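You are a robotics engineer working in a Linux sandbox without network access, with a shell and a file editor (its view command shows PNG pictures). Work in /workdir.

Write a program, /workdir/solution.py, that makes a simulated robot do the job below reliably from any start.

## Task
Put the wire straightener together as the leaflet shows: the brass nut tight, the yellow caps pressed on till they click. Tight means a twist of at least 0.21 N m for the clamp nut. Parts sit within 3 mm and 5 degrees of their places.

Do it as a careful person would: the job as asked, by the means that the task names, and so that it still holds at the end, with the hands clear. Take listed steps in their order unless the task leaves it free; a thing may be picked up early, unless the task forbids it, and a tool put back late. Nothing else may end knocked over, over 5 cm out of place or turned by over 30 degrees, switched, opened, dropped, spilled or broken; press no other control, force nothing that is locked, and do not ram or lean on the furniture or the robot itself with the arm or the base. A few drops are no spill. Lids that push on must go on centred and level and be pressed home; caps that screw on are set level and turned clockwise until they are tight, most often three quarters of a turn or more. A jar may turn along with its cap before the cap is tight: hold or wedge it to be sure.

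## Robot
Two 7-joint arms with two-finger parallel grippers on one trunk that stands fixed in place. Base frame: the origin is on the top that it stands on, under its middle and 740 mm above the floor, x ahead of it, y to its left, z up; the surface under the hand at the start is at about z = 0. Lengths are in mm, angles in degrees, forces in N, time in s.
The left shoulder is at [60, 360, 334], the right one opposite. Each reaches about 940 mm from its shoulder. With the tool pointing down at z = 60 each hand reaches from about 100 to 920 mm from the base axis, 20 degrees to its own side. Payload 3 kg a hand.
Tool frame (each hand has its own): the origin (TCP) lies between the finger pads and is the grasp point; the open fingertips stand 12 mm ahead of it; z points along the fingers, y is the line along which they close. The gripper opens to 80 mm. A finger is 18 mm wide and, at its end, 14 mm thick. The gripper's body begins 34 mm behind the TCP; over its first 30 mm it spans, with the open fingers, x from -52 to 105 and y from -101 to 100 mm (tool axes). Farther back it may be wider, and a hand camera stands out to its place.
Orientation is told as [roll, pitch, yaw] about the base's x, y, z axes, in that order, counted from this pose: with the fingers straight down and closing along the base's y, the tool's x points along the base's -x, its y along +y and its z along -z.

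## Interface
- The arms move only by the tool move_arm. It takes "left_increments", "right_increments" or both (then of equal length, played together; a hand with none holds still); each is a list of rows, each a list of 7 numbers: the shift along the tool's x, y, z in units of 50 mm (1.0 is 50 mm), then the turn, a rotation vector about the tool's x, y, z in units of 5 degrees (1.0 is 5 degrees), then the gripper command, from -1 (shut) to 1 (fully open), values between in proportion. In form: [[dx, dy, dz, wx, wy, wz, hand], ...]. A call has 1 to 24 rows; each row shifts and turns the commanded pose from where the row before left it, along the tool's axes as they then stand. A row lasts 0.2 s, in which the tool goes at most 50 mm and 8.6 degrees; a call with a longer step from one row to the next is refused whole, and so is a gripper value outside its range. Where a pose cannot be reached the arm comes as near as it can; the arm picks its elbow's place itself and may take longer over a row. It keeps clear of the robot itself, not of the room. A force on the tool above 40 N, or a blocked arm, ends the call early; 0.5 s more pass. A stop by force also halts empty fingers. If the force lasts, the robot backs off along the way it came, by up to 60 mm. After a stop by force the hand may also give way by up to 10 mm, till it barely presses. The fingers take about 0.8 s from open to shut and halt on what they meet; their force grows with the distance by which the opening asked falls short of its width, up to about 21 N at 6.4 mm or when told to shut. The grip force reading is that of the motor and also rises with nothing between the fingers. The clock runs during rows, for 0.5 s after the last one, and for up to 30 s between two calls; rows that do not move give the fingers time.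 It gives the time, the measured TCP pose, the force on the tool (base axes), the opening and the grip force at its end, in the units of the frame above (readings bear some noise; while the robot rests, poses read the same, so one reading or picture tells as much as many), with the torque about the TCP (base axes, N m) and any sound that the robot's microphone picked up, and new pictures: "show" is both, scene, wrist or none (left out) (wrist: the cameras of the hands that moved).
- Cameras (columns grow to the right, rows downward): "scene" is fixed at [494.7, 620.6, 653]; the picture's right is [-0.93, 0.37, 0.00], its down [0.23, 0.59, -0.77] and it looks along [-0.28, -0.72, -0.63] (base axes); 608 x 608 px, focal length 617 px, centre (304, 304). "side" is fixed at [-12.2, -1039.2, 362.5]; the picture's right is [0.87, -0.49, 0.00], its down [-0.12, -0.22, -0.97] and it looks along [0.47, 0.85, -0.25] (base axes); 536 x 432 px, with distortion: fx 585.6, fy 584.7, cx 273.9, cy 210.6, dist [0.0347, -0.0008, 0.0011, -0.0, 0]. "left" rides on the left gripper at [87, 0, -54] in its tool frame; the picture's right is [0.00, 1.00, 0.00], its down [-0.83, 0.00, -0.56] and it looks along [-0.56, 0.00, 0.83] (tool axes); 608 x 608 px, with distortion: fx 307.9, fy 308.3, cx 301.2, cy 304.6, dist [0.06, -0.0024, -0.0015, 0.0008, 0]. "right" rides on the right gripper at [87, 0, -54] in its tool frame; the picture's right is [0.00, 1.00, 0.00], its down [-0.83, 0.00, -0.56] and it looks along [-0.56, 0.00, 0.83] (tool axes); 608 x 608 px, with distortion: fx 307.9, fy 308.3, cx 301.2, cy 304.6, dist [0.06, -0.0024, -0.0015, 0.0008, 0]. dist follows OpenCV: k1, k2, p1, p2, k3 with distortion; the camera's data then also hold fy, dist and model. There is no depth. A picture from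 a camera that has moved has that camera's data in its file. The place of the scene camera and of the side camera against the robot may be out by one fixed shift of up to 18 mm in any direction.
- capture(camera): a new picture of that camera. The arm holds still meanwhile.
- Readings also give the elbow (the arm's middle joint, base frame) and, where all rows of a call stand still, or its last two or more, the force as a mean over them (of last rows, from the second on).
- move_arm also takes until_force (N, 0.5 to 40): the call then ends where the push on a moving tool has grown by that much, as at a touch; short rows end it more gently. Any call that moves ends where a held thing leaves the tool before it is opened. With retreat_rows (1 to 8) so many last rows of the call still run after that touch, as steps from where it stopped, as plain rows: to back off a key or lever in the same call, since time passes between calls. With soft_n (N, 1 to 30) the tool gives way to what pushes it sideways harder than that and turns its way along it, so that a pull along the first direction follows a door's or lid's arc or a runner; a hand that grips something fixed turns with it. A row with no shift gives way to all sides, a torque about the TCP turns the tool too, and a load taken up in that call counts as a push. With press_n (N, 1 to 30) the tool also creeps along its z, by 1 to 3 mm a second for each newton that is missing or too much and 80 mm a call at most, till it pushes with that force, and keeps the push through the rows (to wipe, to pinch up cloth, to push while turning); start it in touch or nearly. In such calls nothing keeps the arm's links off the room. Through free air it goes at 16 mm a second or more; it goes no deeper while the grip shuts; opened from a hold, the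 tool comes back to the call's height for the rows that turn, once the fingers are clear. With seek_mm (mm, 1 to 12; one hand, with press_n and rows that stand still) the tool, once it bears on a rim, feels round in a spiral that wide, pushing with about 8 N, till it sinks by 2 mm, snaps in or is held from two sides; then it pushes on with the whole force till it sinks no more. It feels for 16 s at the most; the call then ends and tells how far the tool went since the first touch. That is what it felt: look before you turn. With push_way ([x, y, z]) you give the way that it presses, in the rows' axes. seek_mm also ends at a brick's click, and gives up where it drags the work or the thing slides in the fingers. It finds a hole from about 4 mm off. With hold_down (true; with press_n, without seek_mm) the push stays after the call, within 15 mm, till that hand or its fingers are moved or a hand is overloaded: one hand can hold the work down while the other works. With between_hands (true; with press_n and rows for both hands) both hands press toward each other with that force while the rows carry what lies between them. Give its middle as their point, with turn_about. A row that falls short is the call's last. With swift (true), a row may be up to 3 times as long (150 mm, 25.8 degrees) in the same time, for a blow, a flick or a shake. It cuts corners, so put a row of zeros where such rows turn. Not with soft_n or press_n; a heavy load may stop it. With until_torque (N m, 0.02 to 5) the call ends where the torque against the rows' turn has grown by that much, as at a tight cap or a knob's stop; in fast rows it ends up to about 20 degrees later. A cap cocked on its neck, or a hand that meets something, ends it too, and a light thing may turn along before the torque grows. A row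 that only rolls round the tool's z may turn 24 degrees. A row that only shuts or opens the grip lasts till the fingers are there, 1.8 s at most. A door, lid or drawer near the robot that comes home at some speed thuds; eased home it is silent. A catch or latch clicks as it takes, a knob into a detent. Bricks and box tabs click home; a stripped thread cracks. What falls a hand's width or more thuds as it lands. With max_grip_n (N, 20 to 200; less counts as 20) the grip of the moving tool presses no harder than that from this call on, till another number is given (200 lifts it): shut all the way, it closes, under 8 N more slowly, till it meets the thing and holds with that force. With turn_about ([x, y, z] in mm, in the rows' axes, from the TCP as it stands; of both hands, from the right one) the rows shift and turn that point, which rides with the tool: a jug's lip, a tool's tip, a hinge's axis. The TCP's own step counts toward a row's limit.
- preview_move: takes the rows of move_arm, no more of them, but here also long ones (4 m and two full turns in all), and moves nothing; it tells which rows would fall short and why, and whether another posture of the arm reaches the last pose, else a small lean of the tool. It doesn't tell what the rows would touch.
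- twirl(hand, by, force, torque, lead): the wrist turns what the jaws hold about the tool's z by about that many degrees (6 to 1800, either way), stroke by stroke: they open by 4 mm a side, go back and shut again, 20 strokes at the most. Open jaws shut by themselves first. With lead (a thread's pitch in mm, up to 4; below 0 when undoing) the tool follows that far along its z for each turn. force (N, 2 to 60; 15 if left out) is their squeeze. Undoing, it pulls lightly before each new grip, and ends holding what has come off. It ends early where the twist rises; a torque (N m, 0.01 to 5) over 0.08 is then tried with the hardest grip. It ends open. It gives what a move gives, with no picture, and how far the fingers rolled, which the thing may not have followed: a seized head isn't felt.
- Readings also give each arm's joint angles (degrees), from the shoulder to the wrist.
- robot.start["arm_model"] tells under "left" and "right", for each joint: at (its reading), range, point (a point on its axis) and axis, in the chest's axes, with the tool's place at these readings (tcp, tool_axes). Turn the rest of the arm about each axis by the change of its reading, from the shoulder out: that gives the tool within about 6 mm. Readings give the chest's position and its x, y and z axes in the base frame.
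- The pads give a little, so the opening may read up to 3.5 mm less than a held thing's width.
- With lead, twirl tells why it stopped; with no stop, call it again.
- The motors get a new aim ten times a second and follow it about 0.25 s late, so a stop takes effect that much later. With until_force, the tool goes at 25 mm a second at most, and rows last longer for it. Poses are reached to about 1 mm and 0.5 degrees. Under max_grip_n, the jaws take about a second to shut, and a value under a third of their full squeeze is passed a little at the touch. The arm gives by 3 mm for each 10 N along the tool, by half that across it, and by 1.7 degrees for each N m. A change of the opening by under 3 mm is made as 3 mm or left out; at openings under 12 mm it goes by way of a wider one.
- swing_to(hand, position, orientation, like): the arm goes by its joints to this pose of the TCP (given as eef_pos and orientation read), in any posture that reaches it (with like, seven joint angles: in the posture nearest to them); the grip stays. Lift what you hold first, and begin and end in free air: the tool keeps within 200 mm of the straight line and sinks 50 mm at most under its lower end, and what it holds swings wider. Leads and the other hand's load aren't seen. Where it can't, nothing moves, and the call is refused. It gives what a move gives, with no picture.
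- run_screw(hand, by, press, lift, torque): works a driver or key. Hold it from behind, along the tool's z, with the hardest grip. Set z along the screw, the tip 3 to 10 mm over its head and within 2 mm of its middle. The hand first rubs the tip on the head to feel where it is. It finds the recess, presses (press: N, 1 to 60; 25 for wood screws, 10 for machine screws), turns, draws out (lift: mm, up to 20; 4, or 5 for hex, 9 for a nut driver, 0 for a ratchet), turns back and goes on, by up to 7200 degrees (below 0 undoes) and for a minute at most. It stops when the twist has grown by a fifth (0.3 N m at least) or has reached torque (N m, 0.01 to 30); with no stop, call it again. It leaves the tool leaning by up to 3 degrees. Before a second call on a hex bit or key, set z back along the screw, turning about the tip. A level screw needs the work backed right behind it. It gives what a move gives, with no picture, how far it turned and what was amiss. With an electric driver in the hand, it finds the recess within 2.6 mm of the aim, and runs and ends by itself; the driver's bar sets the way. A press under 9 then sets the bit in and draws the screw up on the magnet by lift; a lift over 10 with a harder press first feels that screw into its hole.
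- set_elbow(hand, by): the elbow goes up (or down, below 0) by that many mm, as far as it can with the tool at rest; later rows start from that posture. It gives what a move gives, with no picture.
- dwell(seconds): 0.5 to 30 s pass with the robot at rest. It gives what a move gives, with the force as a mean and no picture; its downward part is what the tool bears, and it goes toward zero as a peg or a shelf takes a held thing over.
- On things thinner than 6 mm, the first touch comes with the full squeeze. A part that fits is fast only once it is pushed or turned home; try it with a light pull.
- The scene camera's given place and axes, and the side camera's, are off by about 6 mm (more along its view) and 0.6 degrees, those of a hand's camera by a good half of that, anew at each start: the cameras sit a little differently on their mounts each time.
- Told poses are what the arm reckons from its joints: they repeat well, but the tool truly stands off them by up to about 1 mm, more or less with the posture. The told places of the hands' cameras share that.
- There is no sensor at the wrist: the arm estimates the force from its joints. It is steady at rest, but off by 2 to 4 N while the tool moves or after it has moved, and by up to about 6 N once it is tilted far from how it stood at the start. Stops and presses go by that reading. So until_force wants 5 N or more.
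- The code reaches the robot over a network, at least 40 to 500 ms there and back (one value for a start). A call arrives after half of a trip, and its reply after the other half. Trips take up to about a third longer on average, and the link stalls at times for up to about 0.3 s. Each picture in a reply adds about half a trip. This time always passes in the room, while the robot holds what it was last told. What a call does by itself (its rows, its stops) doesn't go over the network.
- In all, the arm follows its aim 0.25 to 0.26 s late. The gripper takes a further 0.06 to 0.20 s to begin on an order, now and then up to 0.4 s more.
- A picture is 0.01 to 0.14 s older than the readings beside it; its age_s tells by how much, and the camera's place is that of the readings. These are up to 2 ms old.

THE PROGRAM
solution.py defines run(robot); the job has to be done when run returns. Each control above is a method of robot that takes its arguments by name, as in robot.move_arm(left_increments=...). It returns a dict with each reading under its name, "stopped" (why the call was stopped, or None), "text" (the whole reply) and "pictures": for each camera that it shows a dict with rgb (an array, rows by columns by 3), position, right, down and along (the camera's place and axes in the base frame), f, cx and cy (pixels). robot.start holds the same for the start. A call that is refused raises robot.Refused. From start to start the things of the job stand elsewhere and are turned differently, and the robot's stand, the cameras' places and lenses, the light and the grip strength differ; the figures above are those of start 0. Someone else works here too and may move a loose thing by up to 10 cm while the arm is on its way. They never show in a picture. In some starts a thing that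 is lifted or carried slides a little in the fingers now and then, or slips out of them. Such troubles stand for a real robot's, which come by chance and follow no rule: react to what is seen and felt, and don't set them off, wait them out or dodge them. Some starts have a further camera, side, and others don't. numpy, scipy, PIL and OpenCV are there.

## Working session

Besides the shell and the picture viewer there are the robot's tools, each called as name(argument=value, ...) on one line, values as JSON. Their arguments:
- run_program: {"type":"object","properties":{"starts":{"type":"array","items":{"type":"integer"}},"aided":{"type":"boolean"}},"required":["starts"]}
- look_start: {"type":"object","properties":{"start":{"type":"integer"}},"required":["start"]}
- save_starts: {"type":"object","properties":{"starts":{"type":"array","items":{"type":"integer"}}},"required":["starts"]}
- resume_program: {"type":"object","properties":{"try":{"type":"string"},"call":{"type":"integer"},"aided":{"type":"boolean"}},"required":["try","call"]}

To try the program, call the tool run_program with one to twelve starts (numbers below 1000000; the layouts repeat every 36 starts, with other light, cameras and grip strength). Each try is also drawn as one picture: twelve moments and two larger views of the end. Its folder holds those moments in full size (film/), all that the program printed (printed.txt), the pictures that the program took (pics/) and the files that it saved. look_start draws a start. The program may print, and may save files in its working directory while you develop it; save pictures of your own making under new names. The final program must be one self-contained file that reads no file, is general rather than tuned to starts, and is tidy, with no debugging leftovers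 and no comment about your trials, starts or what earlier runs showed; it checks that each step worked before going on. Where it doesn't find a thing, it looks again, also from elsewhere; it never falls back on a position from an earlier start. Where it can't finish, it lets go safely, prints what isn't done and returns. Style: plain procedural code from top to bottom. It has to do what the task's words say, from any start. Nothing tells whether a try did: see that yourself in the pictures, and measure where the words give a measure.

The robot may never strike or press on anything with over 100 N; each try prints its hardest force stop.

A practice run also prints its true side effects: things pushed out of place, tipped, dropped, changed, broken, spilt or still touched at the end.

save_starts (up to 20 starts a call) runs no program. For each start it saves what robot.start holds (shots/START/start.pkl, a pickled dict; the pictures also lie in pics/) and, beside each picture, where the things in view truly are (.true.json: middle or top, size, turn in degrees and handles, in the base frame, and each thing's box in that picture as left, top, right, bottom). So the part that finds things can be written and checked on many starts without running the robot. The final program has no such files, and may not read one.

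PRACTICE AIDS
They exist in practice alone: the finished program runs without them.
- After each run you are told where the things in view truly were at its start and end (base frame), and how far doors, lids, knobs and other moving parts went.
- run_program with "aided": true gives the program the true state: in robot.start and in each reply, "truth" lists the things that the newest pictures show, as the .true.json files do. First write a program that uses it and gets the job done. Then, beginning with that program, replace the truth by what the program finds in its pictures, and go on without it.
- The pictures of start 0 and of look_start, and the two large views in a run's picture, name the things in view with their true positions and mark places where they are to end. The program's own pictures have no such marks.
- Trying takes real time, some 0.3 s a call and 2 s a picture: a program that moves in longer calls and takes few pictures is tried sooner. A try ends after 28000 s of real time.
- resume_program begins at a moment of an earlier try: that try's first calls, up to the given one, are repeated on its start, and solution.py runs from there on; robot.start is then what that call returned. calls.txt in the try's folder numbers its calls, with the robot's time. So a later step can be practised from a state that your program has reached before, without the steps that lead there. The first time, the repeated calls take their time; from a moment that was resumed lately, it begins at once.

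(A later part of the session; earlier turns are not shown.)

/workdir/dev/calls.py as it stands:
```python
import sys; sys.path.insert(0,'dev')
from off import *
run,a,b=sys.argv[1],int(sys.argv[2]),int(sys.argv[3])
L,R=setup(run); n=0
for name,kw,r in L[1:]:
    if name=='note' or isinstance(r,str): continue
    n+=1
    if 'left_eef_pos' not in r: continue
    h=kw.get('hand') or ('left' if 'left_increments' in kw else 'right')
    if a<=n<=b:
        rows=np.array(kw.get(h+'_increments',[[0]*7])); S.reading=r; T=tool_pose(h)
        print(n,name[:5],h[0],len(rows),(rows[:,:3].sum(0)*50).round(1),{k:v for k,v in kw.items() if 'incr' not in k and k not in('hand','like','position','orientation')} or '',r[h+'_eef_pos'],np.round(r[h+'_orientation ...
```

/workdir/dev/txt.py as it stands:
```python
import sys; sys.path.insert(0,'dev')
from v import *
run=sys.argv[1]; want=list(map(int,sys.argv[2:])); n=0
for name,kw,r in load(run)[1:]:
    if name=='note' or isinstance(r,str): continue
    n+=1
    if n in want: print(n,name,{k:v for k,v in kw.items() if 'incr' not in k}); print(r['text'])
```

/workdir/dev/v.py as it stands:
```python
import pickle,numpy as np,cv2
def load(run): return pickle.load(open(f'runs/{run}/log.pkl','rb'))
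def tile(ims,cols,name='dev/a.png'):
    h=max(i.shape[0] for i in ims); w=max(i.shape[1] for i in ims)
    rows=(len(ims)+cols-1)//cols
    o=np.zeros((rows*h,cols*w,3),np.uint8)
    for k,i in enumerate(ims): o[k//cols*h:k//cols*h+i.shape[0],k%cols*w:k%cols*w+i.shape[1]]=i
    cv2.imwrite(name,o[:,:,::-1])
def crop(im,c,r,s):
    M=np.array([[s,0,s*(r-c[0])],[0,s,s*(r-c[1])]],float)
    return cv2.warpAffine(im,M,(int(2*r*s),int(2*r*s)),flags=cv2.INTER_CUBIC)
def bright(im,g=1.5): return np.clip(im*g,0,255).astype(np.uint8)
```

```bash
cd /workdir && cat src/30_see.py src/40_find.py
```

```text
# ---------------------------------------------------------------- pictures

TABLE_COLOUR = np.array([130.0, 120.0, 100.0])
GREEN, RED, BLUE, YELLOW, BRASS = (-1, 1, 0), (1, -1, 0), (-1, 0, 1), (1, 0, -1), (0, 1, -1)
BRIGHT, DARK = (1, 0, 0), (-0.34, -0.33, -0.33)


def told_mount(hand):
    picture = S.reading["pictures"][hand]
    camera = np.eye(4)
    camera[:3, :3] = Rotation.from_matrix(np.array([picture[k] for k in ("right", "down", "along")]).T).as_matrix()
    camera[:3, 3] = picture["position"]
    return np.linalg.inv(tool_pose(hand)) @ camera


def camera_of(view):
    return view.tool @ S.mount[view.hand]


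def depth(view, points):
    camera = camera_of(view)
    return (points - camera[:3, 3]) @ camera[:3, 2]


def project(view, points):
    camera = camera_of(view)
    seen = (points - camera[:3, 3]) @ camera[:3, :3]
    x, y = (seen[..., i] / np.maximum(seen[..., 2], 1) for i in (0, 1))
    k1, k2, p1, p2, k3 = view.dist
    r = np.minimum(x * x + y * y, 6)
    bent = np.stack([x * k + 2 * p1 * x * y + p2 * (r + 2 * x * x), y * k + p1 * (r + 2 * y * y) + 2 * p2 * x * y], -1)
    return bent * view.focal + view.centre


def on_level(view, pixels, z):
    """Where the rays through the pixels meet the given height."""
    flat = cv2.undistortPoints((np.reshape(pixels, (-1, 1, 2)) - view.centre) / view.focal, np.eye(3), view.dist)
    camera = camera_of(view)
    rays = np.c_[flat[:, 0], np.ones(len(flat))] @ camera[:3, :3].T
    return camera[:3, 3] + rays * (z - camera[2, 3]) / np.minimum(rays[:, 2:], -1e-3)


def cover(view, mask, points, margin=0):
    """Sets the pixels that the convex body of these points takes up."""
    ahead = depth(view, points) > 15
    if ahead.any():
        hull = cv2.convexHull(project(view, points[ahead]).round().astype(np.int32))
        cv2.fillConvexPoly(mask, hull, 1)
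        if margin:
            cv2.polylines(mask, [hull], True, 1, 2 * margin)
    return mask


def read_at(image, pixels, outside):
    """The image's values at the nearest pixels."""
    column, row = np.moveaxis(np.rint(pixels).astype(int), -1, 0)
    inside = (column >= 3) & (row >= 3) & (column < image.shape[1] - 3) & (row < image.shape[0] - 3)
    return np.where(inside, image[row * inside, column * inside], outside)


def robot_mask(view):
    """The pixels that the fingers, the arms and the mast take up."""
    mask = np.zeros(view.rgb.shape[:2], np.uint8)
    half = width(view.hand) / 2
    bodies = [grid([-30, 24], np.linspace(-100, 100, 9), [-36])]
    for s in (1, -1):
        bodies += [grid([-9, 9], [s * half, s * (half + 14)], [-9, 12]),
                   np.vstack([grid([-9, 9], [s * (half + 4), s * (half + 15)], [-6]),
                              grid([-11, 11], [s * (half + 6), s * (half + 28)], [-36])])]
    for body in bodies:
        cover(view, mask, apply(view.tool, body), 4)
    cover(view, mask, np.vstack([ring(0, 0, 0, 50), ring(0, 0, 60, 50)]), 2)
    cover(view, mask, grid([-120, 72], [-27, 27], [60, 112]), 2)
    for hand in HANDS:
        x, y = S.model[hand]["point"][0][:2]
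        cover(view, mask, np.vstack([ring(x, y, 0, 74), ring(x - 100, y, 0, 96), ring(x, y, 200, 62)]))
        for *centre, radius in whole_arm(hand, joints(hand)):
            if radius > 40 and depth(view, centre) > 1.7 * radius:
                cover(view, mask, centre + radius * np.vstack([np.roll(ring(0, 0, 0, 1, 8), i, 1) for i in range(3)]))
    return mask


def look(hand):
    """A picture from the hand's camera, with colours scaled so that the table always looks alike."""
    picture = S.robot.capture(camera=hand)["pictures"][hand]
    view = SimpleNamespace(hand=hand, tool=tool_pose(hand), rgb=np.array(picture["rgb"], np.float32),
                           focal=np.array([picture["f"], picture.get("fy", picture["f"])]),
                           centre=np.array([picture["cx"], picture["cy"]]) - 0.5,
                           dist=np.array(picture.get("dist", np.zeros(5)), float))
    view.hidden, view.screens = robot_mask(view), []
    spots = project(view, grid(np.arange(100, 480, 10), np.arange(-420, 420, 10), [0]))
    column, row = np.rint(spots[read_at(view.hidden, spots, 1) == 0]).astype(int).T
    table = np.median(view.rgb[row, column] if len(row) > 100 else view.rgb[view.hidden == 0], 0)
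    tint = S.tint.setdefault(hand, TABLE_COLOUR / table)
    view.rgb = cv2.GaussianBlur(view.rgb * np.float32(tint * TABLE_COLOUR[1] / (tint * table)[1]), (0, 0), 0.7)
    return view


# ---------------------------------------------------------------- fitting shapes to edges

def slab(half_x, half_y, top, chamfer):
    """A block with chamfered edges."""
    x, y = half_x - chamfer, half_y - chamfer
    return np.vstack([grid([-half_x, half_x], [-y, y], [chamfer, top - chamfer]), grid([-x, x], [-y, y], [top]),
                      grid([-x, x], [-half_y, half_y], [chamfer, top - chamfer])])


# Convex outlines, each with the colour that is stronger inside it than outside and the least step at its edge.
SHAPES = {
    "plate": [(slab(62.5, 150, PLATE_TOP, 3), GREEN, 3)]
             + [(lathed((51.2, 5), (53, 3.5), at=at), BRIGHT, 8) for at in PLATE_STUDS]
             + [(lathed((26.3, 10), (28, 8.5), at=at), BRIGHT, 8) for at in PLATE_STUDS]
             + [(lathed((30.8, 4), at=at), BRIGHT, 8) for at in PINS[::2]]
             + [(grid([x - 19.5, x + 19.5], [y - 13.5, y + 13.5], [28]), BRIGHT, 8) for x, y in SOCKETS]
             + [(lathed((16.8, 8.3), at=at), BRIGHT, 8) for at in BOLTS],
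    "slide": [(slab(29, 56, 12, 0.5), RED, 8)]
             + [(lathed((12, 4.3), at=(16, y)), (-1, 0, 0), 8) for y in (-42, 0, 42)]
             + [(lathed((35.2, 5), (37, 3.5), at=(-17, y)), (0, 1, 0), 8) for y in (-32, 32)],
    "roller": [],
    "cap": [(lathed((1.3, 10.93), (13.5, 10.93), (15, 9.4)), YELLOW, 8)],
    "nut": [(lathed((20, 15.65), (35, 15.65), (36, 14.6)), BRASS, 5), (lathed((0, 11.25), (19, 11.25)), BRASS, 5)],
    "guide": [(grid([-7.7, 7.7], [-13.7, 13.7], [0.6, 34]), DARK, 6)],
    "leaflet": [(np.array([[x, y, z] for x, z in ((0, 2), (LEAFLET_RUN, LEAFLET_HEIGHT))
                           for y in (-LEAFLET_HALF_WIDTH, LEAFLET_HALF_WIDTH)]), BRIGHT, 8)],
}

# Round marks that show only on a face turned to the camera: the face's frame, radius, colour and least step.
MARKS = {
    "slide": [],
    "roller": [(frame(z=8, pitch=pitch) @ frame(z=z), radius, colour, least) for pitch in (0, 180)
               for z, radius, colour, least in ((6.95, 15.87, BLUE, 5), (7.2, 8.6, YELLOW, 5), (6.9, 5.1, DARK, 8))],
    "cap": [(frame(z=1.1, pitch=180), 5.15, DARK, 8)],
    "nut": [(frame(z=34.8), 4.25, DARK, 8), (frame(z=1, pitch=180), 4.25, DARK, 8)],
    "guide": [(frame(8 * s, 0, 20, pitch=90 * s), 5.6, BRIGHT, 8) for s in (1, -1)],
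}


def marks_of(view, part, pose):
    """The outlines of a part's marks that face the camera."""
    shape = []
    for face, radius, colour, least in MARKS[part.kind]:
        face = own_frame(part) @ face
        eye = apply(np.linalg.inv(pose @ face), camera_of(view)[:3, 3])
        if eye[2] > 0.25 * np.linalg.norm(eye):
            shape.append((apply(face, lathed((0, radius))), colour, least))
    return shape


def shape_of(view, part, pose):
    own = own_frame(part)
    return [(apply(own, corners), *look) for corners, *look in SHAPES[part.kind]] + marks_of(view, part, pose)


def outline(view, pose, corners):
    """Points a few pixels apart round the outline of a convex body, and the outward directions there."""
    pixels = project(view, apply(pose, corners))
    a = cv2.convexHull(pixels.astype(np.float32), returnPoints=False)[:, 0]
    b = np.roll(a, -1)
    along = pixels[b] - pixels[a]
    length = np.linalg.norm(along, axis=1)
    ends = np.r_[0, np.cumsum(length)]
    spacing = max(2.5, ends[-1] / 400)
    at = np.arange(spacing / 2, ends[-1], spacing)
    k = np.searchsorted(ends, at) - 1
    t = (at - ends[k]) / length[k]
    clear = (length[k] < 12) | (np.minimum(t, 1 - t) * length[k] > 2.5)
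    k, t = k[clear], t[clear, None]
    return corners[a[k]] * (1 - t) + corners[b[k]] * t, np.c_[along[k, 1], -along[k, 0]] / length[k, None]


def screened(view, points):
    """Which of the points lie in or behind the blocks that are taken as screens in this picture."""
    toward = camera_of(view)[:3, 3] - points
    rays = points + np.arange(2, 90, 3)[:, None, None] * toward / np.linalg.norm(toward, axis=1, keepdims=True)
    behind = np.zeros(len(points), bool)
    for solid in view.screens:
        behind |= ((beside(rays, solid) <= 0) & (rays[..., 2] < solid[6])).any(0)
    return behind


def find_edges(view, shape, pose, reach):
    """The outlines' points in sight, their outward directions, and the edge found for each (NaN if none)."""
    offsets = np.arange(-reach - 1, reach + 1.01, 0.5)
    result = [(np.zeros((0, 3)), np.zeros((0, 2)), np.zeros((0, 2)))]
    shape = [entry for entry in shape if depth(view, apply(pose, entry[0])).min() > 15]
    filled = {colour: np.zeros_like(view.hidden) for _, colour, _ in shape}
    for corners, colour, _ in shape:
        cover(view, filled[colour], apply(pose, corners))
    for corners, colour, least in shape:
        points, normals = outline(view, pose, corners)
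        pixels = project(view, apply(pose, points))
        sight = (read_at(view.hidden, pixels, 1) == 0) & (read_at(filled[colour], pixels + 2 * normals, 0) == 0)
        sight &= ~screened(view, apply(pose, points))
        points, normals, pixels = points[sight], normals[sight], pixels[sight]
        lines = pixels[:, None] + offsets[:, None] * normals[:, None]
        lines = np.stack([lines + k * normals[:, None, ::-1] * [1, -1] for k in (-1, 0, 1)])
        profile = sum(weight * map_coordinates(view.rgb[..., c], [lines[..., 1], lines[..., 0]], order=1).mean(0)
                      for c, weight in enumerate(colour) if weight)
        drop = profile[:, :-2] - profile[:, 2:]
        peak = np.argmax(drop[:, 1:-1], 1) + 1
        before, best, after = (drop[np.arange(len(peak)), peak + i] for i in (-1, 0, 1))
        offset = offsets[peak + 1] + 0.25 * (before - after) / np.minimum(before - 2 * best + after, -1e-6)
        edges = pixels + normals * offset[:, None]
        real = (best > least) & (best >= before) & (best >= after) & (read_at(view.hidden, edges, 1) == 0)
        result.append((points, normals, np.where(real[:, None], edges, np.nan)))
    return [np.concatenate(column) for column in zip(*result)]


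def fit(view, shape, pose, doubt, reaches, axes=np.eye(4)):
    """Moves a shape onto the picture's edges; also tells what share of its outline is then matched.

    doubt tells how far the pose may be off along and about each of the axes, which are given in its own frame.
    """
    def moved(step):
        return pose @ axes @ nudge(step * doubt) @ np.linalg.inv(axes)

    def misses(step):
        return ((project(view, apply(moved(step), points[real])) - edges[real]) * normals[real]).sum(1)

    step = np.zeros(6)
    for reach in reaches:
        points, normals, edges = find_edges(view, shape, moved(step), reach)
        real = ~np.isnan(edges[:, 0])
        if real.sum() < 8:
            return pose, 0.0
        miss = misses(step)
        slope = np.array([misses(step + 1e-3 * unit) - miss for unit in np.eye(6)]).T / 1e-3
        change = np.zeros(6)
        for _ in range(6):
            weight = 1 / (1 + ((miss + slope @ change) / (reach / 5)) ** 2)
            change = -np.linalg.solve((slope.T * weight) @ slope + np.eye(6), slope.T @ (weight * miss) + step)
        step += change
    return moved(step), (np.abs(misses(step)) < 1).sum() / len(real)


# ---------------------------------------------------------------- finding things

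def coloured(view, kind):
    """The pixels that have the colour of that kind of thing."""
    r, g, b = np.moveaxis(view.rgb, -1, 0)
    if kind == "plate":
        return (g > 1.1 * r) & (g > 1.06 * b)
    if kind == "slide":
        return (g < 0.55 * r) & (r > 45)
    if kind == "roller":
        return (b > 1.2 * g) & (b > 1.2 * r) & (b > 40)
    if kind == "guide":
        return (np.maximum(r, b) < 52) | ((r < 92) & (b > 0.9 * r) & (b < 1.15 * r) & (g < 1.1 * r))
    return (b < 0.58 * g) & (g > 0.55 * r) & (r > 50)


def patches(mask, least):
    """The convex hulls of a mask's patches, as pixels."""
    contours = cv2.findContours(mask.astype(np.uint8), cv2.RETR_EXTERNAL, cv2.CHAIN_APPROX_SIMPLE)[0]
    return [cv2.convexHull(c)[:, 0] for c in contours if cv2.contourArea(c) >= least]


def overlap(view, hull, corners):
    """The common part of a patch and a convex body's outline, as a share of both together."""
    a, b = hull.astype(np.float32), cv2.convexHull(project(view, corners).astype(np.float32))
    common = cv2.intersectConvexConvex(a, b)[0]
    return common / (cv2.contourArea(a) + cv2.contourArea(b) - common)


def rectangle(view, hull, z):
    """The middle, the heading of the short side and the sides of a patch that lies at height z."""
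    (x, y), (a, b), yaw = cv2.minAreaRect(on_level(view, hull, z)[:, :2].astype(np.float32))
    return x, y, yaw + 90 * (a > b), min(a, b), max(a, b)


def find_leaflet(views):
    """Tries the leaflet's outline all over the table for the place where it is bright inside and dark outside."""
    def border(inset):
        slant = np.hypot(LEAFLET_RUN, LEAFLET_HEIGHT)
        across, up = LEAFLET_HALF_WIDTH - inset, slant - inset
        face = np.vstack([grid([inset, up], np.linspace(-180, 180, 7)), grid(np.linspace(30, 270, 6), [-across, across])])
        return np.c_[face[:, 0] * LEAFLET_RUN / slant, face[:, 1], face[:, 0] * LEAFLET_HEIGHT / slant]

    places = grid(np.arange(340, 700, 9), np.arange(-400, 400, 9), [0])
    brightness = [np.where(view.hidden, np.nan, view.rgb[..., 0]) for view in views]
    best, leaflet = 300, None
    for yaw in range(-27, 28, 3):
        score = 0
        for view, image in zip(views, brightness):
            inner, outer = (read_at(image, project(view, places[:, None] + apply(frame(yaw=yaw), border(inset))), np.nan)
                            for inset in (10, -10))
            score += np.nansum(np.clip(np.minimum(inner - outer, inner - TABLE_COLOUR[0]), -30, 30), 1)
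        if score.max() > best:
            best, leaflet = score.max(), frame(*places[score.argmax()], yaw)
    if leaflet is None:
        return None
    fits = [fit(view, SHAPES["leaflet"], leaflet, [6, 6, 0, 0, 0, 2], [8, 5, 4]) for view in views]
    return max(fits, key=lambda f: f[1])[0]


def leaflet_mask(view):
    corners = np.vstack([grid([-3, LEAFLET_DEPTH], [-1, 1], [0]), grid([LEAFLET_RUN], [-1, 1], [LEAFLET_HEIGHT])])
    corners[:, 1] *= LEAFLET_HALF_WIDTH
    corners = apply(S.leaflet, corners)
    edges = np.vstack([np.linspace(a, b, 12) for a in corners for b in corners])
    return cover(view, np.zeros_like(view.hidden), edges, 2)


def find_plate(views):
    best, plate = 0.3, None
    for view in views:
        for hull in patches(coloured(view, "plate") & ~(view.hidden | leaflet_mask(view)).astype(bool), 1500):
            x, y, yaw, short, long = rectangle(view, hull, PLATE_TOP)
            if abs(short - 130) < 20 and abs(long - 303) < 20:
                for turn in (0, 180):
                    pose, share = fit(view, SHAPES["plate"], frame(x, y, 0, yaw + turn), [5, 5, 3, 0, 0, 2], [6, 4, 2])
                    if share > best:
                        best, plate = share, pose
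    return plate


def body(part):
    """The corners of what shows as one patch of the part's colour."""
    own = lathed((14.95, 15.87)) if part.kind == "roller" else SOLID[part.kind]
    return apply(own_frame(part), own)


def ground(x, y):
    """The height of the table, or of the plate where that is."""
    local = apply(np.linalg.inv(S.plate), np.array([x, y, 0.0]))
    return PLATE_TOP if abs(local[0]) < 62.5 and abs(local[1]) < 150 else 0.0


def guesses(view, hull, kind, lie):
    """Parts that lie in this way and would show much like the patch, the likeliest first."""
    part = new_part(kind, np.eye(4), lie)
    corners = body(part)
    middle = (corners.min(0) + corners.max(0)) / 2
    moments = cv2.moments(hull)
    centre = np.array([moments["m10"], moments["m01"]]) / moments["m00"]
    z = ground(*on_level(view, centre, middle[2] + PLATE_TOP)[0, :2])
    x, y, _ = on_level(view, centre, z + middle[2])[0]
    if kind == "slide":
        yaws = rectangle(view, hull, z + middle[2])[2] + np.array([0, 180])
    else:
        yaws = np.arange(0, 360 / len(turns_of(part)), 20)
    poses = [frame(x, y, z, yaw) @ frame(*-middle[:2]) for yaw in yaws]
    rated = sorted(((overlap(view, hull, apply(pose, corners)), pose) for pose in poses), key=lambda r: -r[0])
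    return [new_part(kind, pose, lie) for share, pose in rated[:6] if share > 0.42]


def rate(view, hull, part):
    """Fits a guess to the picture and scores it; tells how much speaks for it, with its marks and what is known."""
    turn = 10 * (len(turns_of(part)) <= 2)
    part.pose, share = fit(view, shape_of(view, part, part.pose), part.pose, [3, 3, 0, 0, 0, turn], [5, 3, 2])
    part.score = share * overlap(view, hull, apply(part.pose, body(part)))
    points, normals, edges = find_edges(view, marks_of(view, part, part.pose), part.pose, 2)
    misses = ((project(view, apply(part.pose, points)) - edges) * normals).sum(1)
    marked = (np.abs(misses) < 1.5).sum() / max(len(misses), 8)
    known = any(apart(part.pose, p.pose) < 18 and alike(part, p) for p in S.loose)
    far = np.linalg.norm(camera_of(view)[:3, 3] - part.pose[:3, 3]) > 380
    if part.score < (0.45 if part.lie == UPRIGHT else 0.4) or (part.lie == UPTURNED and marked < 0.4 and not known):
        return 0.0
    belief = (0.35 if far else 0.12) if known else 0 if part.lie == UPRIGHT else -0.4 if far else -0.1
    return part.score + 0.45 * marked + belief


def identify(view, hull, kinds):
    """The part that explains a patch best, if any does."""
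    best, found = 0.3, None
    lies = [(kind, lie) for kind in kinds for lie in [UPRIGHT] + FALLEN[kind]]
    for kind, lie in sorted(lies, key=lambda entry: on_its_side(entry[1])):
        parts = [new_part(kind, p.pose, lie) for p in S.loose
                 if (p.kind, p.lie) == (kind, lie) and overlap(view, hull, apply(p.pose, body(p))) > 0.42]
        if not (on_its_side(lie) and found and found.score > 0.85):
            parts += guesses(view, hull, kind, lie)
        for part in parts:
            merit = rate(view, hull, part)
            if merit > best:
                best, found = merit, part
    return found


def out_of_sight(view):
    """The pixels in which no loose part can show."""
    taken = view.hidden | leaflet_mask(view)
    taken[[0, -1]] = taken[:, [0, -1]] = 1
    for part in S.fitted:
        cover(view, taken, apply(part.pose, body(part)), 4)
    for x, y in SOCKETS:
        cover(view, taken, apply(S.plate, grid([x - 19, x + 19], [y - 13, y + 13], [PLATE_TOP, 28])), 1)
    return taken


def sightings(view, taken):
    """The loose parts that a picture shows whole."""
    rim = cv2.dilate(taken, np.ones((3, 3), np.uint8))
    eye = camera_of(view)[:3, 3]
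    found = []
    for kinds in (["slide"], ["cap", "nut"], ["roller"], ["guide"]):
        for hull in patches(coloured(view, kinds[0]) & (taken == 0), 25):
            x, y, _ = on_level(view, hull.mean(0), 10)[0]
            steep = np.hypot(x - eye[0], y - eye[1]) < 2.8 * eye[2]
            if steep and -50 < x < 720 and abs(y) < 850 and not rim[hull[:, 1], hull[:, 0]].any():
                part = identify(view, hull, kinds)
                if part and all(apart(part.pose, other.pose) > 20 for other in found):
                    found.append(part)
    return found


def missing(kind):
    """How many parts of the kind are neither fitted nor in a hand nor known to lie about."""
    return COUNT[kind] - sum(part.kind == kind for part in S.loose + S.fitted + S.held)


def forget(part):
    S.loose = [p for p in S.loose if p is not part]


def take_stock(view):
    """Brings the list of loose parts up to date with a picture."""
    taken = out_of_sight(view)
    seen = sightings(view, taken)
    for part in list(S.loose):
        twin = next((s for s in seen if apart(s.pose, part.pose) < 18), None)
        if twin:
            seen = [s for s in seen if s is not twin]
            if twin.score > (0.45 if twin.kind == part.kind else part.score):
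                vars(part).update(vars(twin))
            continue
        place = cover(view, np.zeros_like(taken), apply(part.pose, body(part))) > 0
        in_sight = place.any() and not taken[place].any() and shape_of(view, part, part.pose)
        if in_sight and coloured(view, part.kind)[place].mean() < 0.1:
            forget(part)
    for part in seen:
        S.loose.append(part)
        if missing(part.kind) < 0:
            forget(min((p for p in S.loose if p.kind == part.kind), key=lambda p: p.score))
```

```bash
cd /workdir && cat src/50_survey.py src/60_plan.py; python3 dev/txt.py 029_start34 353 354 355 | cut -c1-400
```

```text
# ---------------------------------------------------------------- surveying

# Poses of the left tool as x, y, z, yaw and pitch; the right one's are mirrored.
OVERVIEWS = [(340, 200, 520, -15, 10), (330, 60, 480, 0, 5), (330, 380, 480, -10, 5)]
SWEEP = [(430, 130, 350, 0, 34), (430, 450, 350, 0, 34)]
WIDER_SWEEP = [(500, 380, 350, 0, 10), (330, 40, 330, 0, 40), (520, 80, 400, 0, 25), (380, 560, 330, 40, 25),
               (400, 250, 250, -90, 25), (400, 250, 250, 90, 25)]


def look_from(hand, x, y, z, yaw, pitch):
    side = SIDE[hand]
    return look(hand) if go_to(hand, frame(x, side * y, z, side * yaw, pitch) @ DOWN) else None


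def calibration(views):
    """The camera's true seat on the hand, and the plate's pose, that agree best with all these pictures."""
    hand = views[0].hand
    marks = grid([-50, 50], [-120, 0, 120], [PLATE_TOP, 45])
    seen = []
    for view in views:
        pose, share = fit(view, SHAPES["plate"], S.plate, [6, 6, 6, 1, 1, 1], [14, 9, 5, 3, 2])
        if share > 0.4:
            seen.append((view, project(view, apply(pose, marks))))
    mount = S.mount[hand]

    def misses(step):
        S.mount[hand] = mount @ nudge(step[:6])
        points = apply(S.plate @ nudge(step[6:]), marks)
        height = S.plate[2, 3] + step[8]
        return np.r_[np.ravel([project(view, points) - pixels for view, pixels in seen]) / 2,
                     step[:6] / [3, 3, 3, 0.4, 0.4, 0.4], step[6:] / [9, 9, 9, 0.2, 0.2, 2], height]

    step = least_squares(misses, np.zeros(12)).x
    print('   mount', hand, step[:6].round(1), 'rms', round(2 * misses(step)[:-13].std(), 2)) #D
    S.mount[hand], S.plate = mount @ nudge(step[:6]), S.plate @ nudge(step[6:])
    return len(seen) >= 3


def calibrate(hand):
    """Looks at the plate with the hand turned and tilted in several ways."""
    views = []
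    side = SIDE[hand]
    for yaw, tilt in ((-80, 25), (-80, 0), (0, 0), (0, -25), (80, 0), (80, 25)):
        for height, aside in ((160, 0), (220, 0), (220, -70), (300, -70)):
            middle = frame(*S.plate[:3, 3]) @ frame(0, side * aside, PLATE_TOP, roll=side * tilt)
            if go_to(hand, middle @ frame(z=height, yaw=side * yaw) @ DOWN):
                views.append(look(hand))
                break
    return len(views) >= 3 and calibration(views)


def sweep(hand, poses, done=lambda: False):
    for pose in poses:
        if done():
            break
        view = look_from(hand, *pose)
        if view:
            take_stock(view)


def survey():
    """Finds the leaflet, the plate and the parts; returns what is amiss, if anything."""
    for hand in HANDS:
        move(hand, raised(tool_pose(hand), max(0, 400 - tool_pose(hand)[2, 3])), 40)
    views = []
    for pose in OVERVIEWS:
        views += filter(None, [look_from(hand, *pose) for hand in HANDS])
        S.leaflet = find_leaflet(views)
        S.plate = None if S.leaflet is None else find_plate(views)
        if S.plate is not None:
            break
    else:
        return "the leaflet and the plate were not both found"
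    for hand in HANDS[::-1]:
        if not calibrate(hand):
            return "the plate could not be measured"
        for view in views:
            if view.hand == hand:
                take_stock(view)
        sweep(hand, SWEEP)
    S.leaflet = next(pose for pose in (find_leaflet(views), S.leaflet) if pose is not None)
    for hand in HANDS:
        sweep(hand, WIDER_SWEEP, lambda: not any(map(missing, COUNT)))
    return None


# ---------------------------------------------------------------- planning

CARRY_HEIGHT = 78.0
RELAY_COST = 150.0
LEANS = (0, 14, 22, 29, 35)


def tip_depth(lean):
    """How far the fingertips reach below the TCP."""
    return 12 * np.cos(np.radians(lean)) + 9 * np.sin(np.radians(abs(lean)))


def new_grip(pose, across, turns):
    """The tool's pose as seen from a part's, the width between the fingers, and the turns that it may be given."""
    return SimpleNamespace(pose=pose, width=float(across), turns=turns)


def grips_of(part, lean=0, rough=False):
    """Ways to hold a part. Rough ones do for moving it out of a tight place, but not for fitting it."""
    length, across, top = np.ptp(solid_of(part), axis=0)
    if part.kind == "slide":
        sides = [(-17, 0, 28, yaw, 74) for yaw in (0, 180)]
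        if rough:
            sides += [(-17, y, 28, yaw, 10) for y in (-32, 32) for yaw in range(0, 360, 30)]
    elif on_its_side(part.lie):
        sides = [(0, 0, top / 2 + 4, yaw, length if yaw % 180 else across) for yaw in (0, 90, 180, 270)]
    elif part.kind == "guide":
        sides = [(0, 0, 30, 90, 16), (0, 0, 30, 0, 28)]
        if rough:
            sides += [(0, 0, 30, yaw, 27) for yaw in (65, 115)]
    else:
        z = {"nut": 31 if part.lie == UPRIGHT else 16, "roller": 14, "cap": 16.5}[part.kind]
        sides = [(x, 0, z, 0, across) for x in ((0, -4, 4) if rough else (0,))]
    lowest = (14.5 if part.kind == "slide" else 2) + tip_depth(lean) - 6 * np.cos(np.radians(lean))
    return [new_grip(frame(x, y, max(z - 6, lowest), yaw, -lean) @ frame(z=6) @ DOWN, size, turns_of(part))
            for x, y, z, yaw, size in sides]


def turnovers(part):
    """Pairs of grips: to take a fallen part leaning one way, and to put it down leaning the other."""
    held = apply(own_frame(part), np.array([0, 0, {"nut": 28, "roller": 8, "cap": 7.5, "guide": 18}[part.kind]]))
    solid = solid_of(part) - held
    pairs = []
    for yaw, before, after in ((180, 32, -48), (0, 48, -32)):
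        height = -apply(frame(pitch=after - before), solid)[:, 2].min()
        back = max(0, *((2 + tip_depth(lean) - z) / np.cos(np.radians(lean))
                        for z, lean in ((held[2], before), (height, after))))
        tool, across = frame(z=back, yaw=yaw) @ DOWN, np.ptp(solid[:, 1])
        pairs.append((new_grip(frame(*held, pitch=before) @ tool, across, turns_of(part)),
                      new_grip(frame(z=height, pitch=after) @ tool, across, (0,))))
    return pairs


def hand_room(tools, opening, blocks):
    balls = place_balls(tools, hand_balls(opening)).reshape(-1, 4)
    return min(gap_to_blocks(balls, blocks), gap_to_leaflet(balls) - 6, gap_to_trunk(balls) - S.wariness)


def follow(hand, q, tools):
    """The postures in which the tool passes these poses, as far as it gets."""
    path = []
    for tool in tools:
        q, there = inverse(hand, q, tool, rounds=8)
        if not there[0]:
            break
        path.append(q[0])


def best_way(hand, pose, grip, gaps, but=None):
    """The easiest straight way down to a grip on a part at this pose, with the jaws wider by one of the gaps."""
    x, y = pose[:2, 3] - S.model[hand]["point"][0][:2]
    if np.hypot(x, y) > 830:
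        return None
    blocks = obstacles(but)
    heights = np.linspace(0, max(30, CARRY_HEIGHT - pose[2, 3]), 7) / -grip.pose[2, 2]
    options = []
    for turn in grip.turns:
        tool = pose @ frame(yaw=turn) @ grip.pose
        line = np.array([tool @ frame(z=-h) for h in heights])
        for gap in gaps:
            room = hand_room(line, grip.width + gap, blocks)
            if room > 1.2:
                wrist = wrap(yaw_of(tool) - np.degrees(np.arctan2(y, x)))
                cost = 3 * (gaps[0] - gap) + 60 / min(room, 12) + abs(wrist) / 20 + S.random.random() * S.whim
                options.append(SimpleNamespace(cost=cost, turn=turn, line=line, opening=grip.width + gap))
                break
    ways = []
    for way in sorted(options, key=lambda option: option.cost):
        for q in postures(hand, way.line[0])[:3]:
            path = follow(hand, q, way.line)
            if len(path) >= 6 and not shunned(hand, path[-1]):
                balls = hand_balls(way.opening)
                things, robot = arm_gaps(hand, path, balls[balls[:, 3] > 7.5], blocks, PARKED)
                if things > 1 and robot > -1:
                    way.q, way.cost = path[-1], way.cost + awkwardness(hand, path).max() + max(0, 50 - robot) / 3
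                    ways.append(way)
                    break
        if len(ways) == 3:
            break
    return min(ways, key=lambda w: w.cost, default=None)


def way_to_take(hand, part, grip):
    gaps = [gap for gap in (24, 14, 8) if grip.width + gap <= 80] or [80 - grip.width]
    return best_way(hand, part.pose, grip, gaps, part)


def way_to_put(hand, pose, grip, but=None):
    return best_way(hand, pose, grip, (6,), but)


def plans_for(parts, endings):
    """Ways to take one of the parts with a hand and a grip with which it can be fitted."""
    plans = []
    for hand, grip, put in endings:
        for part in parts:
            take = part.lie == UPRIGHT and way_to_take(hand, part, grip)
            if take:
                cost = take.cost + put.cost + 10 * (np.abs(joints(hand) - PARKED).max() < 8)
                plans.append(SimpleNamespace(cost=cost, hand=hand, part=part, grip=grip, take=take, put=put, seat=True))
    return plans


def free_spots(part):
    """Places on the table with much room round them, the most central first."""
    blocks = obstacles(part)
    reach = 65 if part.kind == "slide" else 22
    spots = []
    for x, y in grid(np.arange(140, 520, 20), np.arange(-420, 421, 20)):
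        ball = np.array([[x, y, 0, reach]])
        room = min(gap_to_blocks(ball, blocks), gap_to_leaflet(ball) - 30, gap_to_trunk(ball) - 60)
        if room > 8:
            spots.append((np.hypot(x - 330, y) / 12 - min(room, 30), x, y))
    return [(x, y) for _, x, y in sorted(spots)]


def can_go_on(part, endings):
    """Whether a part could be fitted from where it stands, or turned over from where it lies."""
    if part.lie == UPRIGHT:
        return not endings or any(plan.cost < RELAY_COST for plan in plans_for([part], endings))
    ways = (way_to_take(hand, part, grip) for grip, _ in turnovers(part) for hand in HANDS)
    return any(way and way.cost < 90 for way in ways)


def way_to_spot(hand, part, grip, lie=UPRIGHT, endings=()):
    """An easy way to put a part down on a free place from which the work can go on, once it lies there as told."""
    grip = new_grip(grip.pose, grip.width, (0,))
    for x, y in free_spots(part)[:80:4]:
        ways = [(way_to_put(hand, frame(x, y, 0, yaw), grip, part), yaw) for yaw in range(0, 360, 30)]
        for way, yaw in sorted((w for w in ways if w[0] and w[0].cost < 90), key=lambda w: w[0].cost):
            there = new_part(part.kind, frame(x, y, 0, yaw), lie)
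            if can_go_on(there, endings):
                return way
            if len(turns_of(there)) > 2:
                break
    return None


def relay_for(parts, endings=()):
    """A way to move one of the parts to a free place; a fallen one is turned toward upright if there is room."""
    stages = [[(part, first, last, UPRIGHT if on_its_side(part.lie) else FALLEN[part.kind][0])
               for part in parts if part.lie != UPRIGHT for first, last in turnovers(part)]]
    stages += [[(part, grip, grip, part.lie) for part in parts for grip in grips_of(part, lean, True)] for lean in LEANS]
    for stage in stages:
        takes = [(way_to_take(hand, *entry[:2]), hand, *entry) for entry in stage for hand in HANDS]
        for take, hand, part, first, last, lie in sorted((t for t in takes if t[0]), key=lambda t: t[0].cost)[:6]:
            put = way_to_spot(hand, part, last, lie, endings)
            if put:
                return SimpleNamespace(cost=take.cost + put.cost + RELAY_COST, hand=hand, part=part, grip=first,
                                       take=take, put=put, seat=False)
    return None


def make_plan(kind, seat):
    """Which part to take with which hand, and where to bring it: to its seat or first to a free place."""
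    parts = [part for part in S.loose if part.kind == kind]
    seated = new_part(kind, S.plate @ seat)
    endings = [(hand, grip, way_to_put(hand, seated.pose, grip)) for hand in HANDS for grip in grips_of(seated)]
    endings = [ending for ending in endings if ending[2]]
    plans = plans_for(parts, endings)
    if endings and min((plan.cost for plan in plans), default=np.inf) > RELAY_COST + 40:
        plans += filter(None, [relay_for(parts, endings)])
    if not plans:
        crowded = parts if endings else [seated]
        plans += filter(None, [relay_for([p for p in S.loose if any(0 < apart(p.pose, c.pose) < 130 for c in crowded)])])
    return min(plans, key=lambda plan: plan.cost, default=None)
353 move_arm {}
clock: 759.1
left_eef_pos: [312.0, 315.9, 618.1]
left_orientation: [0.1, -0.2, -30.1]
left_wrist_force: [0.2, -0.5, 1.2]
left_mean force: [0.06, -0.54, 1.18]
left_torque: [0.06, 0.29, -0.11]
left_gripper_width: 28.4
left_grip_force: 0.1
left_joint angles: [10.1, -45.1, 0.0, 115.1, -0.1, 109.8, -20.1]
left_elbow: [-103.0, 388.8, 616.0]
right_eef_pos: [291.1, -49.9, 96.2]
right_orientation: [0.0, 0.0, 60.2]
right_wrist_force: [-0.6, -0.7, -0.1]
right_mean force: [-0.55, -0.54, -0.01]
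right_torque: [0.02, 0.05, 0.08]
right_gripper_width: 0.0
right_grip_force: 15.0
right_joint angles: [51.7, 3.8, 1.5, 158.5, -0.2, 17.7, -6.8]
right_elbow: [122.1, -278.2, 644.1]
right joints allow a turn about the tool's z of: [130.0, -200.0]
chest position: [0.1, 0.1, 334.0]
chest axes: [[1.0, 0.0, 0.0], [0.0, 1.0, 0.0], [0.0, 0.0, 1.0]]
354 move_arm {'until_force': 8}
clock: 761.5
left_eef_pos: [312.0, 315.9, 618.1]
left_orientation: [0.1, -0.2, -30.1]
left_wrist_force: [0.5, 0.2, 1.1]
left_torque: [0.04, 0.33, -0.08]
left_gripper_width: 28.4
left_grip_force: 0.1
left_joint angles: [10.1, -45.1, 0.0, 115.1, -0.1, 109.8, -20.1]
left_elbow: [-103.0, 388.8, 616.0]
right_eef_pos: [290.5, -49.4, 72.8]
right_orientation: [0.0, 0.0, 60.2]
right_wrist_force: [-1.5, -0.5, 2.1]
right_torque: [0.0, -0.01, 0.01]
right_gripper_width: 0.0
right_grip_force: 14.4
right_joint angles: [51.6, 8.6, 1.6, 157.9, -0.8, 13.5, -6.2]
right_elbow: [138.0, -258.0, 634.1]
right joints allow a turn about the tool's z of: [170.0, -250.0]
chest position: [0.1, 0.1, 334.0]
chest axes: [[1.0, 0.0, 0.0], [0.0, 1.0, 0.0], [0.0, 0.0, 1.0]]
heard: snap
stopped in row 8 (right hand): the force on the tool changed by as much as was asked; the commanded pose now lies on the row's line, as far along as the tool got
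355 move_arm {'press_n': 30}
clock: 763.8
left_eef_pos: [311.9, 316.0, 618.2]
left_orientation: [0.2, -0.3, -30.1]
left_wrist_force: [0.5, 0.2, 1.2]
left_mean force: [0.49, 0.18, 1.18]
left_torque: [0.05, 0.31, -0.1]
left_gripper_width: 28.4
left_grip_force: 0.1
left_joint angles: [10.1, -45.1, 0.0, 115.1, -0.1, 109.8, -20.1]
left_elbow: [-103.0, 388.8, 616.0]
right_eef_pos: [290.5, -49.3, 72.7]
right_orientation: [0.0, 0.0, 60.2]
right_wrist_force: [-7.2, -8.2, 29.9]
right_mean force: [-6.83, -7.58, 27.62]
right_torque: [-0.13, 0.09, 0.0]
right_gripper_width: 0.0
right_grip_force: 15.3
right_joint angles: [51.6, 8.7, 1.6, 157.9, -0.9, 13.4, -6.1]
right_elbow: [138.1, -257.2, 634.1]
right joints allow a turn about the tool's z of: [170.0, -250.0]
chest position: [0.0, 0.1, 334.0]
chest axes: [[1.0, 0.0, 0.0003], [0.0, 1.0, 0.0], [-0.0003, 0.0, 1.0]]
```

```bash
cd /workdir && python3 dev/calls.py 029_start34 338 366 | cut -c1-220; grep -n "cap" -A9 runs/029_start34/dbg.txt | sed -n 1,110p | cut -c1-160
```

```text
338 swing r 1 [0 0 0]  [465.8, -292.5, 94.3] [ 0  0 10] F [-1.4, -0.7, 0.8] w 21.2 
339 swing r 1 [0 0 0]  [400.4, -152.2, 94.7] [ 0  0 35] F [-0.3, -0.1, 0.7] w 21.2 
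340 swing r 1 [0 0 0]  [290.2, -49.6, 94.5] [ 0  0 60] F [-1.7, 0.3, 1.1] w 21.2 
342 move_ r 2 [ 0.2 -0.5 19.3] {'until_force': 15} [291.0, -50.5, 75.5] [ 0  0 60] F [-1.7, 0.0, 0.8] w 21.2 
344 move_ r 1 [-0.   0.3  0.3] {'until_force': 15} [290.8, -50.3, 74.4] [ 0  0 60] F [-1.2, 0.3, 0.9] w 21.2 
345 move_ r 3 [0.  0.1 9.4] {'until_force': 12} [290.9, -50.5, 65.6] [ 0  0 60] F [-1.2, 1.1, 0.8] w 21.2 
346 move_ r 6 [0. 0. 0.] {'press_n': 8} [291.1, -50.2, 62.1] [ 0  0 60] F [-0.7, -1.4, 8.1] w 21.2 
347 move_ r 8 [0. 0. 0.] {'press_n': 30} [291.3, -49.8, 55.1] [ 0  0 60] F [-4.4, -5.5, 30.6] w 21.2 
348 move_ r 2 [0. 0. 0.]  [291.3, -49.8, 55.2] [ 0  0 60] F [-1.4, -1.0, 0.6] w 28.4 
349 move_ r 2 [  0.   -0.  -34.8]  [290.3, -50.5, 80.5] [ 0  0 60] F [-1.0, -0.3, 0.9] w 28.4 
350 move_ r 1 [-1.1 -0.5 -9.5]  [291.0, -49.6, 89.7] [ 0  0 60] F [-1.2, 0.2, 0.1] w 28.4 
352 move_ r 1 [ 0.6  0.6 -6.8]  [291.1, -49.9, 96.3] [ 0  0 60] F [-0.5, -0.6, 0.0] w 28.4 
353 move_ r 2 [0. 0. 0.]  [291.1, -49.9, 96.2] [ 0  0 60] F [-0.6, -0.7, -0.1] w 0.0 
354 move_ r 8 [ 0.4  0.8 30.7] {'until_force': 8} [290.5, -49.4, 72.8] [ 0  0 60] F [-1.5, -0.5, 2.1] w 0.0 ose now lies on the row's line, as far along as the tool got
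355 move_ r 8 [0. 0. 0.] {'press_n': 30} [290.5, -49.3, 72.7] [ 0  0 60] F [-7.2, -8.2, 29.9] w 0.0 
356 move_ r 2 [  0.6  -0.  -23.8]  [290.0, -50.1, 86.4] [ 0  0 60] F [-0.2, -1.3, 0.5] w 0.0 
357 move_ r 1 [ -0.4  -0.1 -10.1]  [289.9, -50.2, 96.6] [ 0  0 60] F [-1.1, 0.1, 0.0] w 0.0 
358 move_ r 2 [0. 0. 0.]  [290.0, -50.0, 96.9] [ 0  0 60] F [-1.3, 0.2, 0.2] w 45.4 
359 move_ r 1 [-0.3 -0.1  0.4]  [290.0, -50.0, 97.0] [ 0  0 60] F [-1.2, 0.1, 0.1] w 45.4 
360 move_ r 2 [0. 0. 0.]  [290.7, -49.5, 96.3] [ 0  0 60] F [-1.2, -0.3, 0.4] w 0.0 
361 move_ r 8 [ 0.5  0.2 30.8] {'until_force': 8} [289.9, -50.3, 72.8] [ 0  0 60] F [-1.0, -0.4, 1.7] w 0.0 ose now lies on the row's line, as far along as the tool got
362 move_ r 8 [0. 0. 0.] {'press_n': 15} [290.0, -50.1, 72.8] [ 0  0 60] F [-3.3, -3.0, 14.4] w 0.0 
363 move_ r 2 [ -0.4  -0.1 -23.7]  [289.9, -50.0, 91.5] [ 0  0 60] F [-0.4, 0.0, -0.6] w 0.0 
364 move_ r 1 [-0.3 -0.2 -5. ]  [290.6, -50.2, 96.9] [ 0  0 60] F [-1.2, 0.0, 0.3] w 0.0 
365 move_ r 2 [0. 0. 0.]  [290.5, -50.0, 96.9] [ 0  0 60] F [-0.9, 0.6, -0.5] w 45.4 
366 move_ r 2 [0. 0. 0.]  [290.5, -50.0, 96.9] [ 0  0 60] F [-1.0, 0.6, -0.6] w 45.4 
102: 299   676   plan cap (0, 0) left 19 [ 502. -256.] lean 0 w 22 
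103: 304   686     relocate cap (0, 0) 1.0 [ 1.1 -0.5  0.1  0. ]
104: 306   689     relocate cap (0, 0) 1.0 [-0.3  0.3  0.4  0. ]
105- 308   693     grip 21.2 21.0
106- 313   699     in hand 0.88 [-0.   0.4 -0.7 -0.  -0.  -0. ] 21.2
107- 313   699     plate 0.58 [-0.1  0.5  0.1 -0.   0.  -0.1]
108- 315   701     plate 0.5 [ 0.3  0.1 -0.1 -0.1  0.1 -0. ]
109- 318   706     rest [ 0.6 -0.2 -2.6] [-1.7, 2.7, 6.6]
110- 319   709       !  ['heard: snap']
111- 319   709     pressed [-8.3, 9.4, 30.4]
112- 323   712     plate 0.51 [ 0.   0.4  0.3 -0.   0.1 -0.1]
113: 323   712     seen cap 1.0 [-0.3  0.2  0.2]
114: 323   712   plan cap (0, 0) right 33 [ 474. -452.] lean 0 w 22 
115: 332   728     relocate cap (0, 0) 1.0 [-1.6 -0.4  0.1  0. ]
116: 334   732     relocate cap (0, 0) 1.0 [-0.   0.2  0.3  0. ]
117- 336   736     grip 21.2 21.1
118- 341   743     in hand 1.0 [ 0.   0.4  0.4 -0.  -0.  -0. ] 21.2
119- 341   743     plate 0.58 [-0.6  0.3  0.   0.1 -0.  -0.2]
120- 343   745     plate 0.55 [-0.3 -0.1  0.1 -0.  -0.1 -0.2]
121- 346   750     rest [-0.3 -0.3 -0.9] [-0.7, -1.4, 8.1]
122- 347   752     pressed [-4.4, -5.5, 30.6]
123- 351   756     plate 0.52 [-0.5  0.2  0.2  0.  -0.1 -0.2]
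124: 351   756     seen cap 1.0 [-0.  -0.3  1.4]
125- 354   762       ! stopped in row 8 (right hand): the force on the tool changed by as much as was asked; the commanded pose now l ['heard: snap']
126: 355   764     pushed cap 30 1.2 [-7.2, -8.2, 29.9]
127- 361   773       ! stopped in row 8 (right hand): the force on the tool changed by as much as was asked; the commanded pose now l []
128: 362   775     pushed cap 15 1.3 [-3.3, -3.0, 14.4]
129: 365   779   plan cap (0, 0) right 19 [ 467. -344.] lean 0 w 22 
130: 369   786     relocate cap (0, 0) 1.0 [0.4 0.5 0.  0. ]
131: 371   790     relocate cap (0, 0) 1.0 [-0.4 -0.1  0.1  0. ]
132- 373   794     grip 21.2 21.0
133- 377   800     in hand 0.88 [ 0.   0.5  0.9 -0.   0.   0. ] 21.2
134- 377   800     plate 0.53 [-0.4  0.5 -0.1  0.1 -0.1 -0.4]
135- 379   802     plate 0.46 [ 0.5  0.3 -0.1  0.1 -0.2 -0.4]
136- 382   807     rest [ 0.2  0.1 -0.8] [-3.9, -0.9, 9.9]
137- 383   809     pressed [-7.7, -4.8, 29.9]
138- 387   815     plate 0.47 [-0.2  0.   0.   0.1 -0.1 -0.4]
139: 387   815     seen cap 1.0 [-0.  -0.3  1.2]
140- 390   820       ! stopped in row 8 (right hand): the force on the tool changed by as much as was asked; the commanded pose now l []
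141- 391   822       !  ['heard: snap']
142: 391   822     pushed cap 30 0.5 [-5.9, -10.3, 31.4]
143: 394   826   plan cap (0, 0) right 30 [ 434. -396.] lean 0 w 22 
144: 398   832     relocate cap (0, 0) 1.0 [-0.3 -0.3  0.1  0. ]
145: 400   836     relocate cap (0, 0) 0.99 [-0.2  0.2  0.1  0. ]
146- 402   840     grip 21.2 21.0
147- 406   845     in hand 0.64 [ 2.8  0.4 -1.2 -0.  -7.5 -0. ] 21.2
148- 406   845     plate 0.54 [-0.1 -0.1 -0.2 -0.  -0.  -0.2]
149- 408   848     plate 0.52 [-0.3  0.1  0.1  0.  -0.1 -0.2]
150- 411   853     rest [ 1.2  0.  -3.2] [-3.4, -2.9, 7.4]
151- 412   856       !  ['heard: snap']
152- 412   856     pressed [-6.3, -6.8, 30.3]
153- 416   860     plate 0.48 [-0.1 -0.1 -0.1  0.  -0.1 -0.2]
154: 416   860     seen cap 1.0 [-0.4 -0.   0.1]
155: 416   860   plan cap (0, 0) right 56 [ 371. -462.] lean 0 w 22 
156: 421   868     relocate cap (0, 0) 1.0 [0.4 0.1 0.1 0. ]
157: 423   872     relocate cap (0, 0) 1.0 [-0.8 -0.1 -0.1  0. ]
158- 425   876     grip 21.2 20.7
159- 429   882     in hand 0.86 [ 0.   0.5  0.3 -0.  -0.  -0. ] 21.2
160- 429   882     plate 0.46 [-0.4  0.2 -0.   0.2 -0.1 -0.3]
161- 431   885     plate 0.41 [-0.2 -0.1  0.   0.1 -0.1 -0.3]
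162- 434   890     rest [ 0.2 -0.5 -1.6] [-3.3, -3.7, 9.6]
163- 435   892       !  ['heard: snap']
164- 435   892     pressed [-7.2, -8.5, 29.0]
165- 439   896     plate 0.4 [-0.1 -0.3 -0.1  0.1 -0.1 -0.3]
166: 439   896     seen cap 1.0 [-0.1 -0.2  0.3]
167- 439   896   plan guide (0, 0) right 79 [296. 210.] lean 0 w 16 
168- 444   904     relocate guide (0, 0) 0.77 [ 0.1  0.8 -0.   0.5]
169- 446   909     relocate guide (0, 0) 0.97 [ 0.3 -0.4 -0.3  0.7]
170- 448   913     grip 15.5 20.8
171- 456   925     in hand 0.96 [-0.   0.5  0.7 -0.   0.  -0. ] 15.5
172- 456   925     plate 0.5 [-0.2  0.1 -0.2 -0.   0.  -0.2]
173- 458   928     plate 0.46 [-0.8  0.3 -0.3  0.   0.   0. ]
174- 461   933     rest [ 0.3 -0.   0.2] [-1.4, -0.2, 5.1]
175- 464   937     plate 0.51 [-0.7  0.1  0.1  0.1 -0.  -0.1]
```

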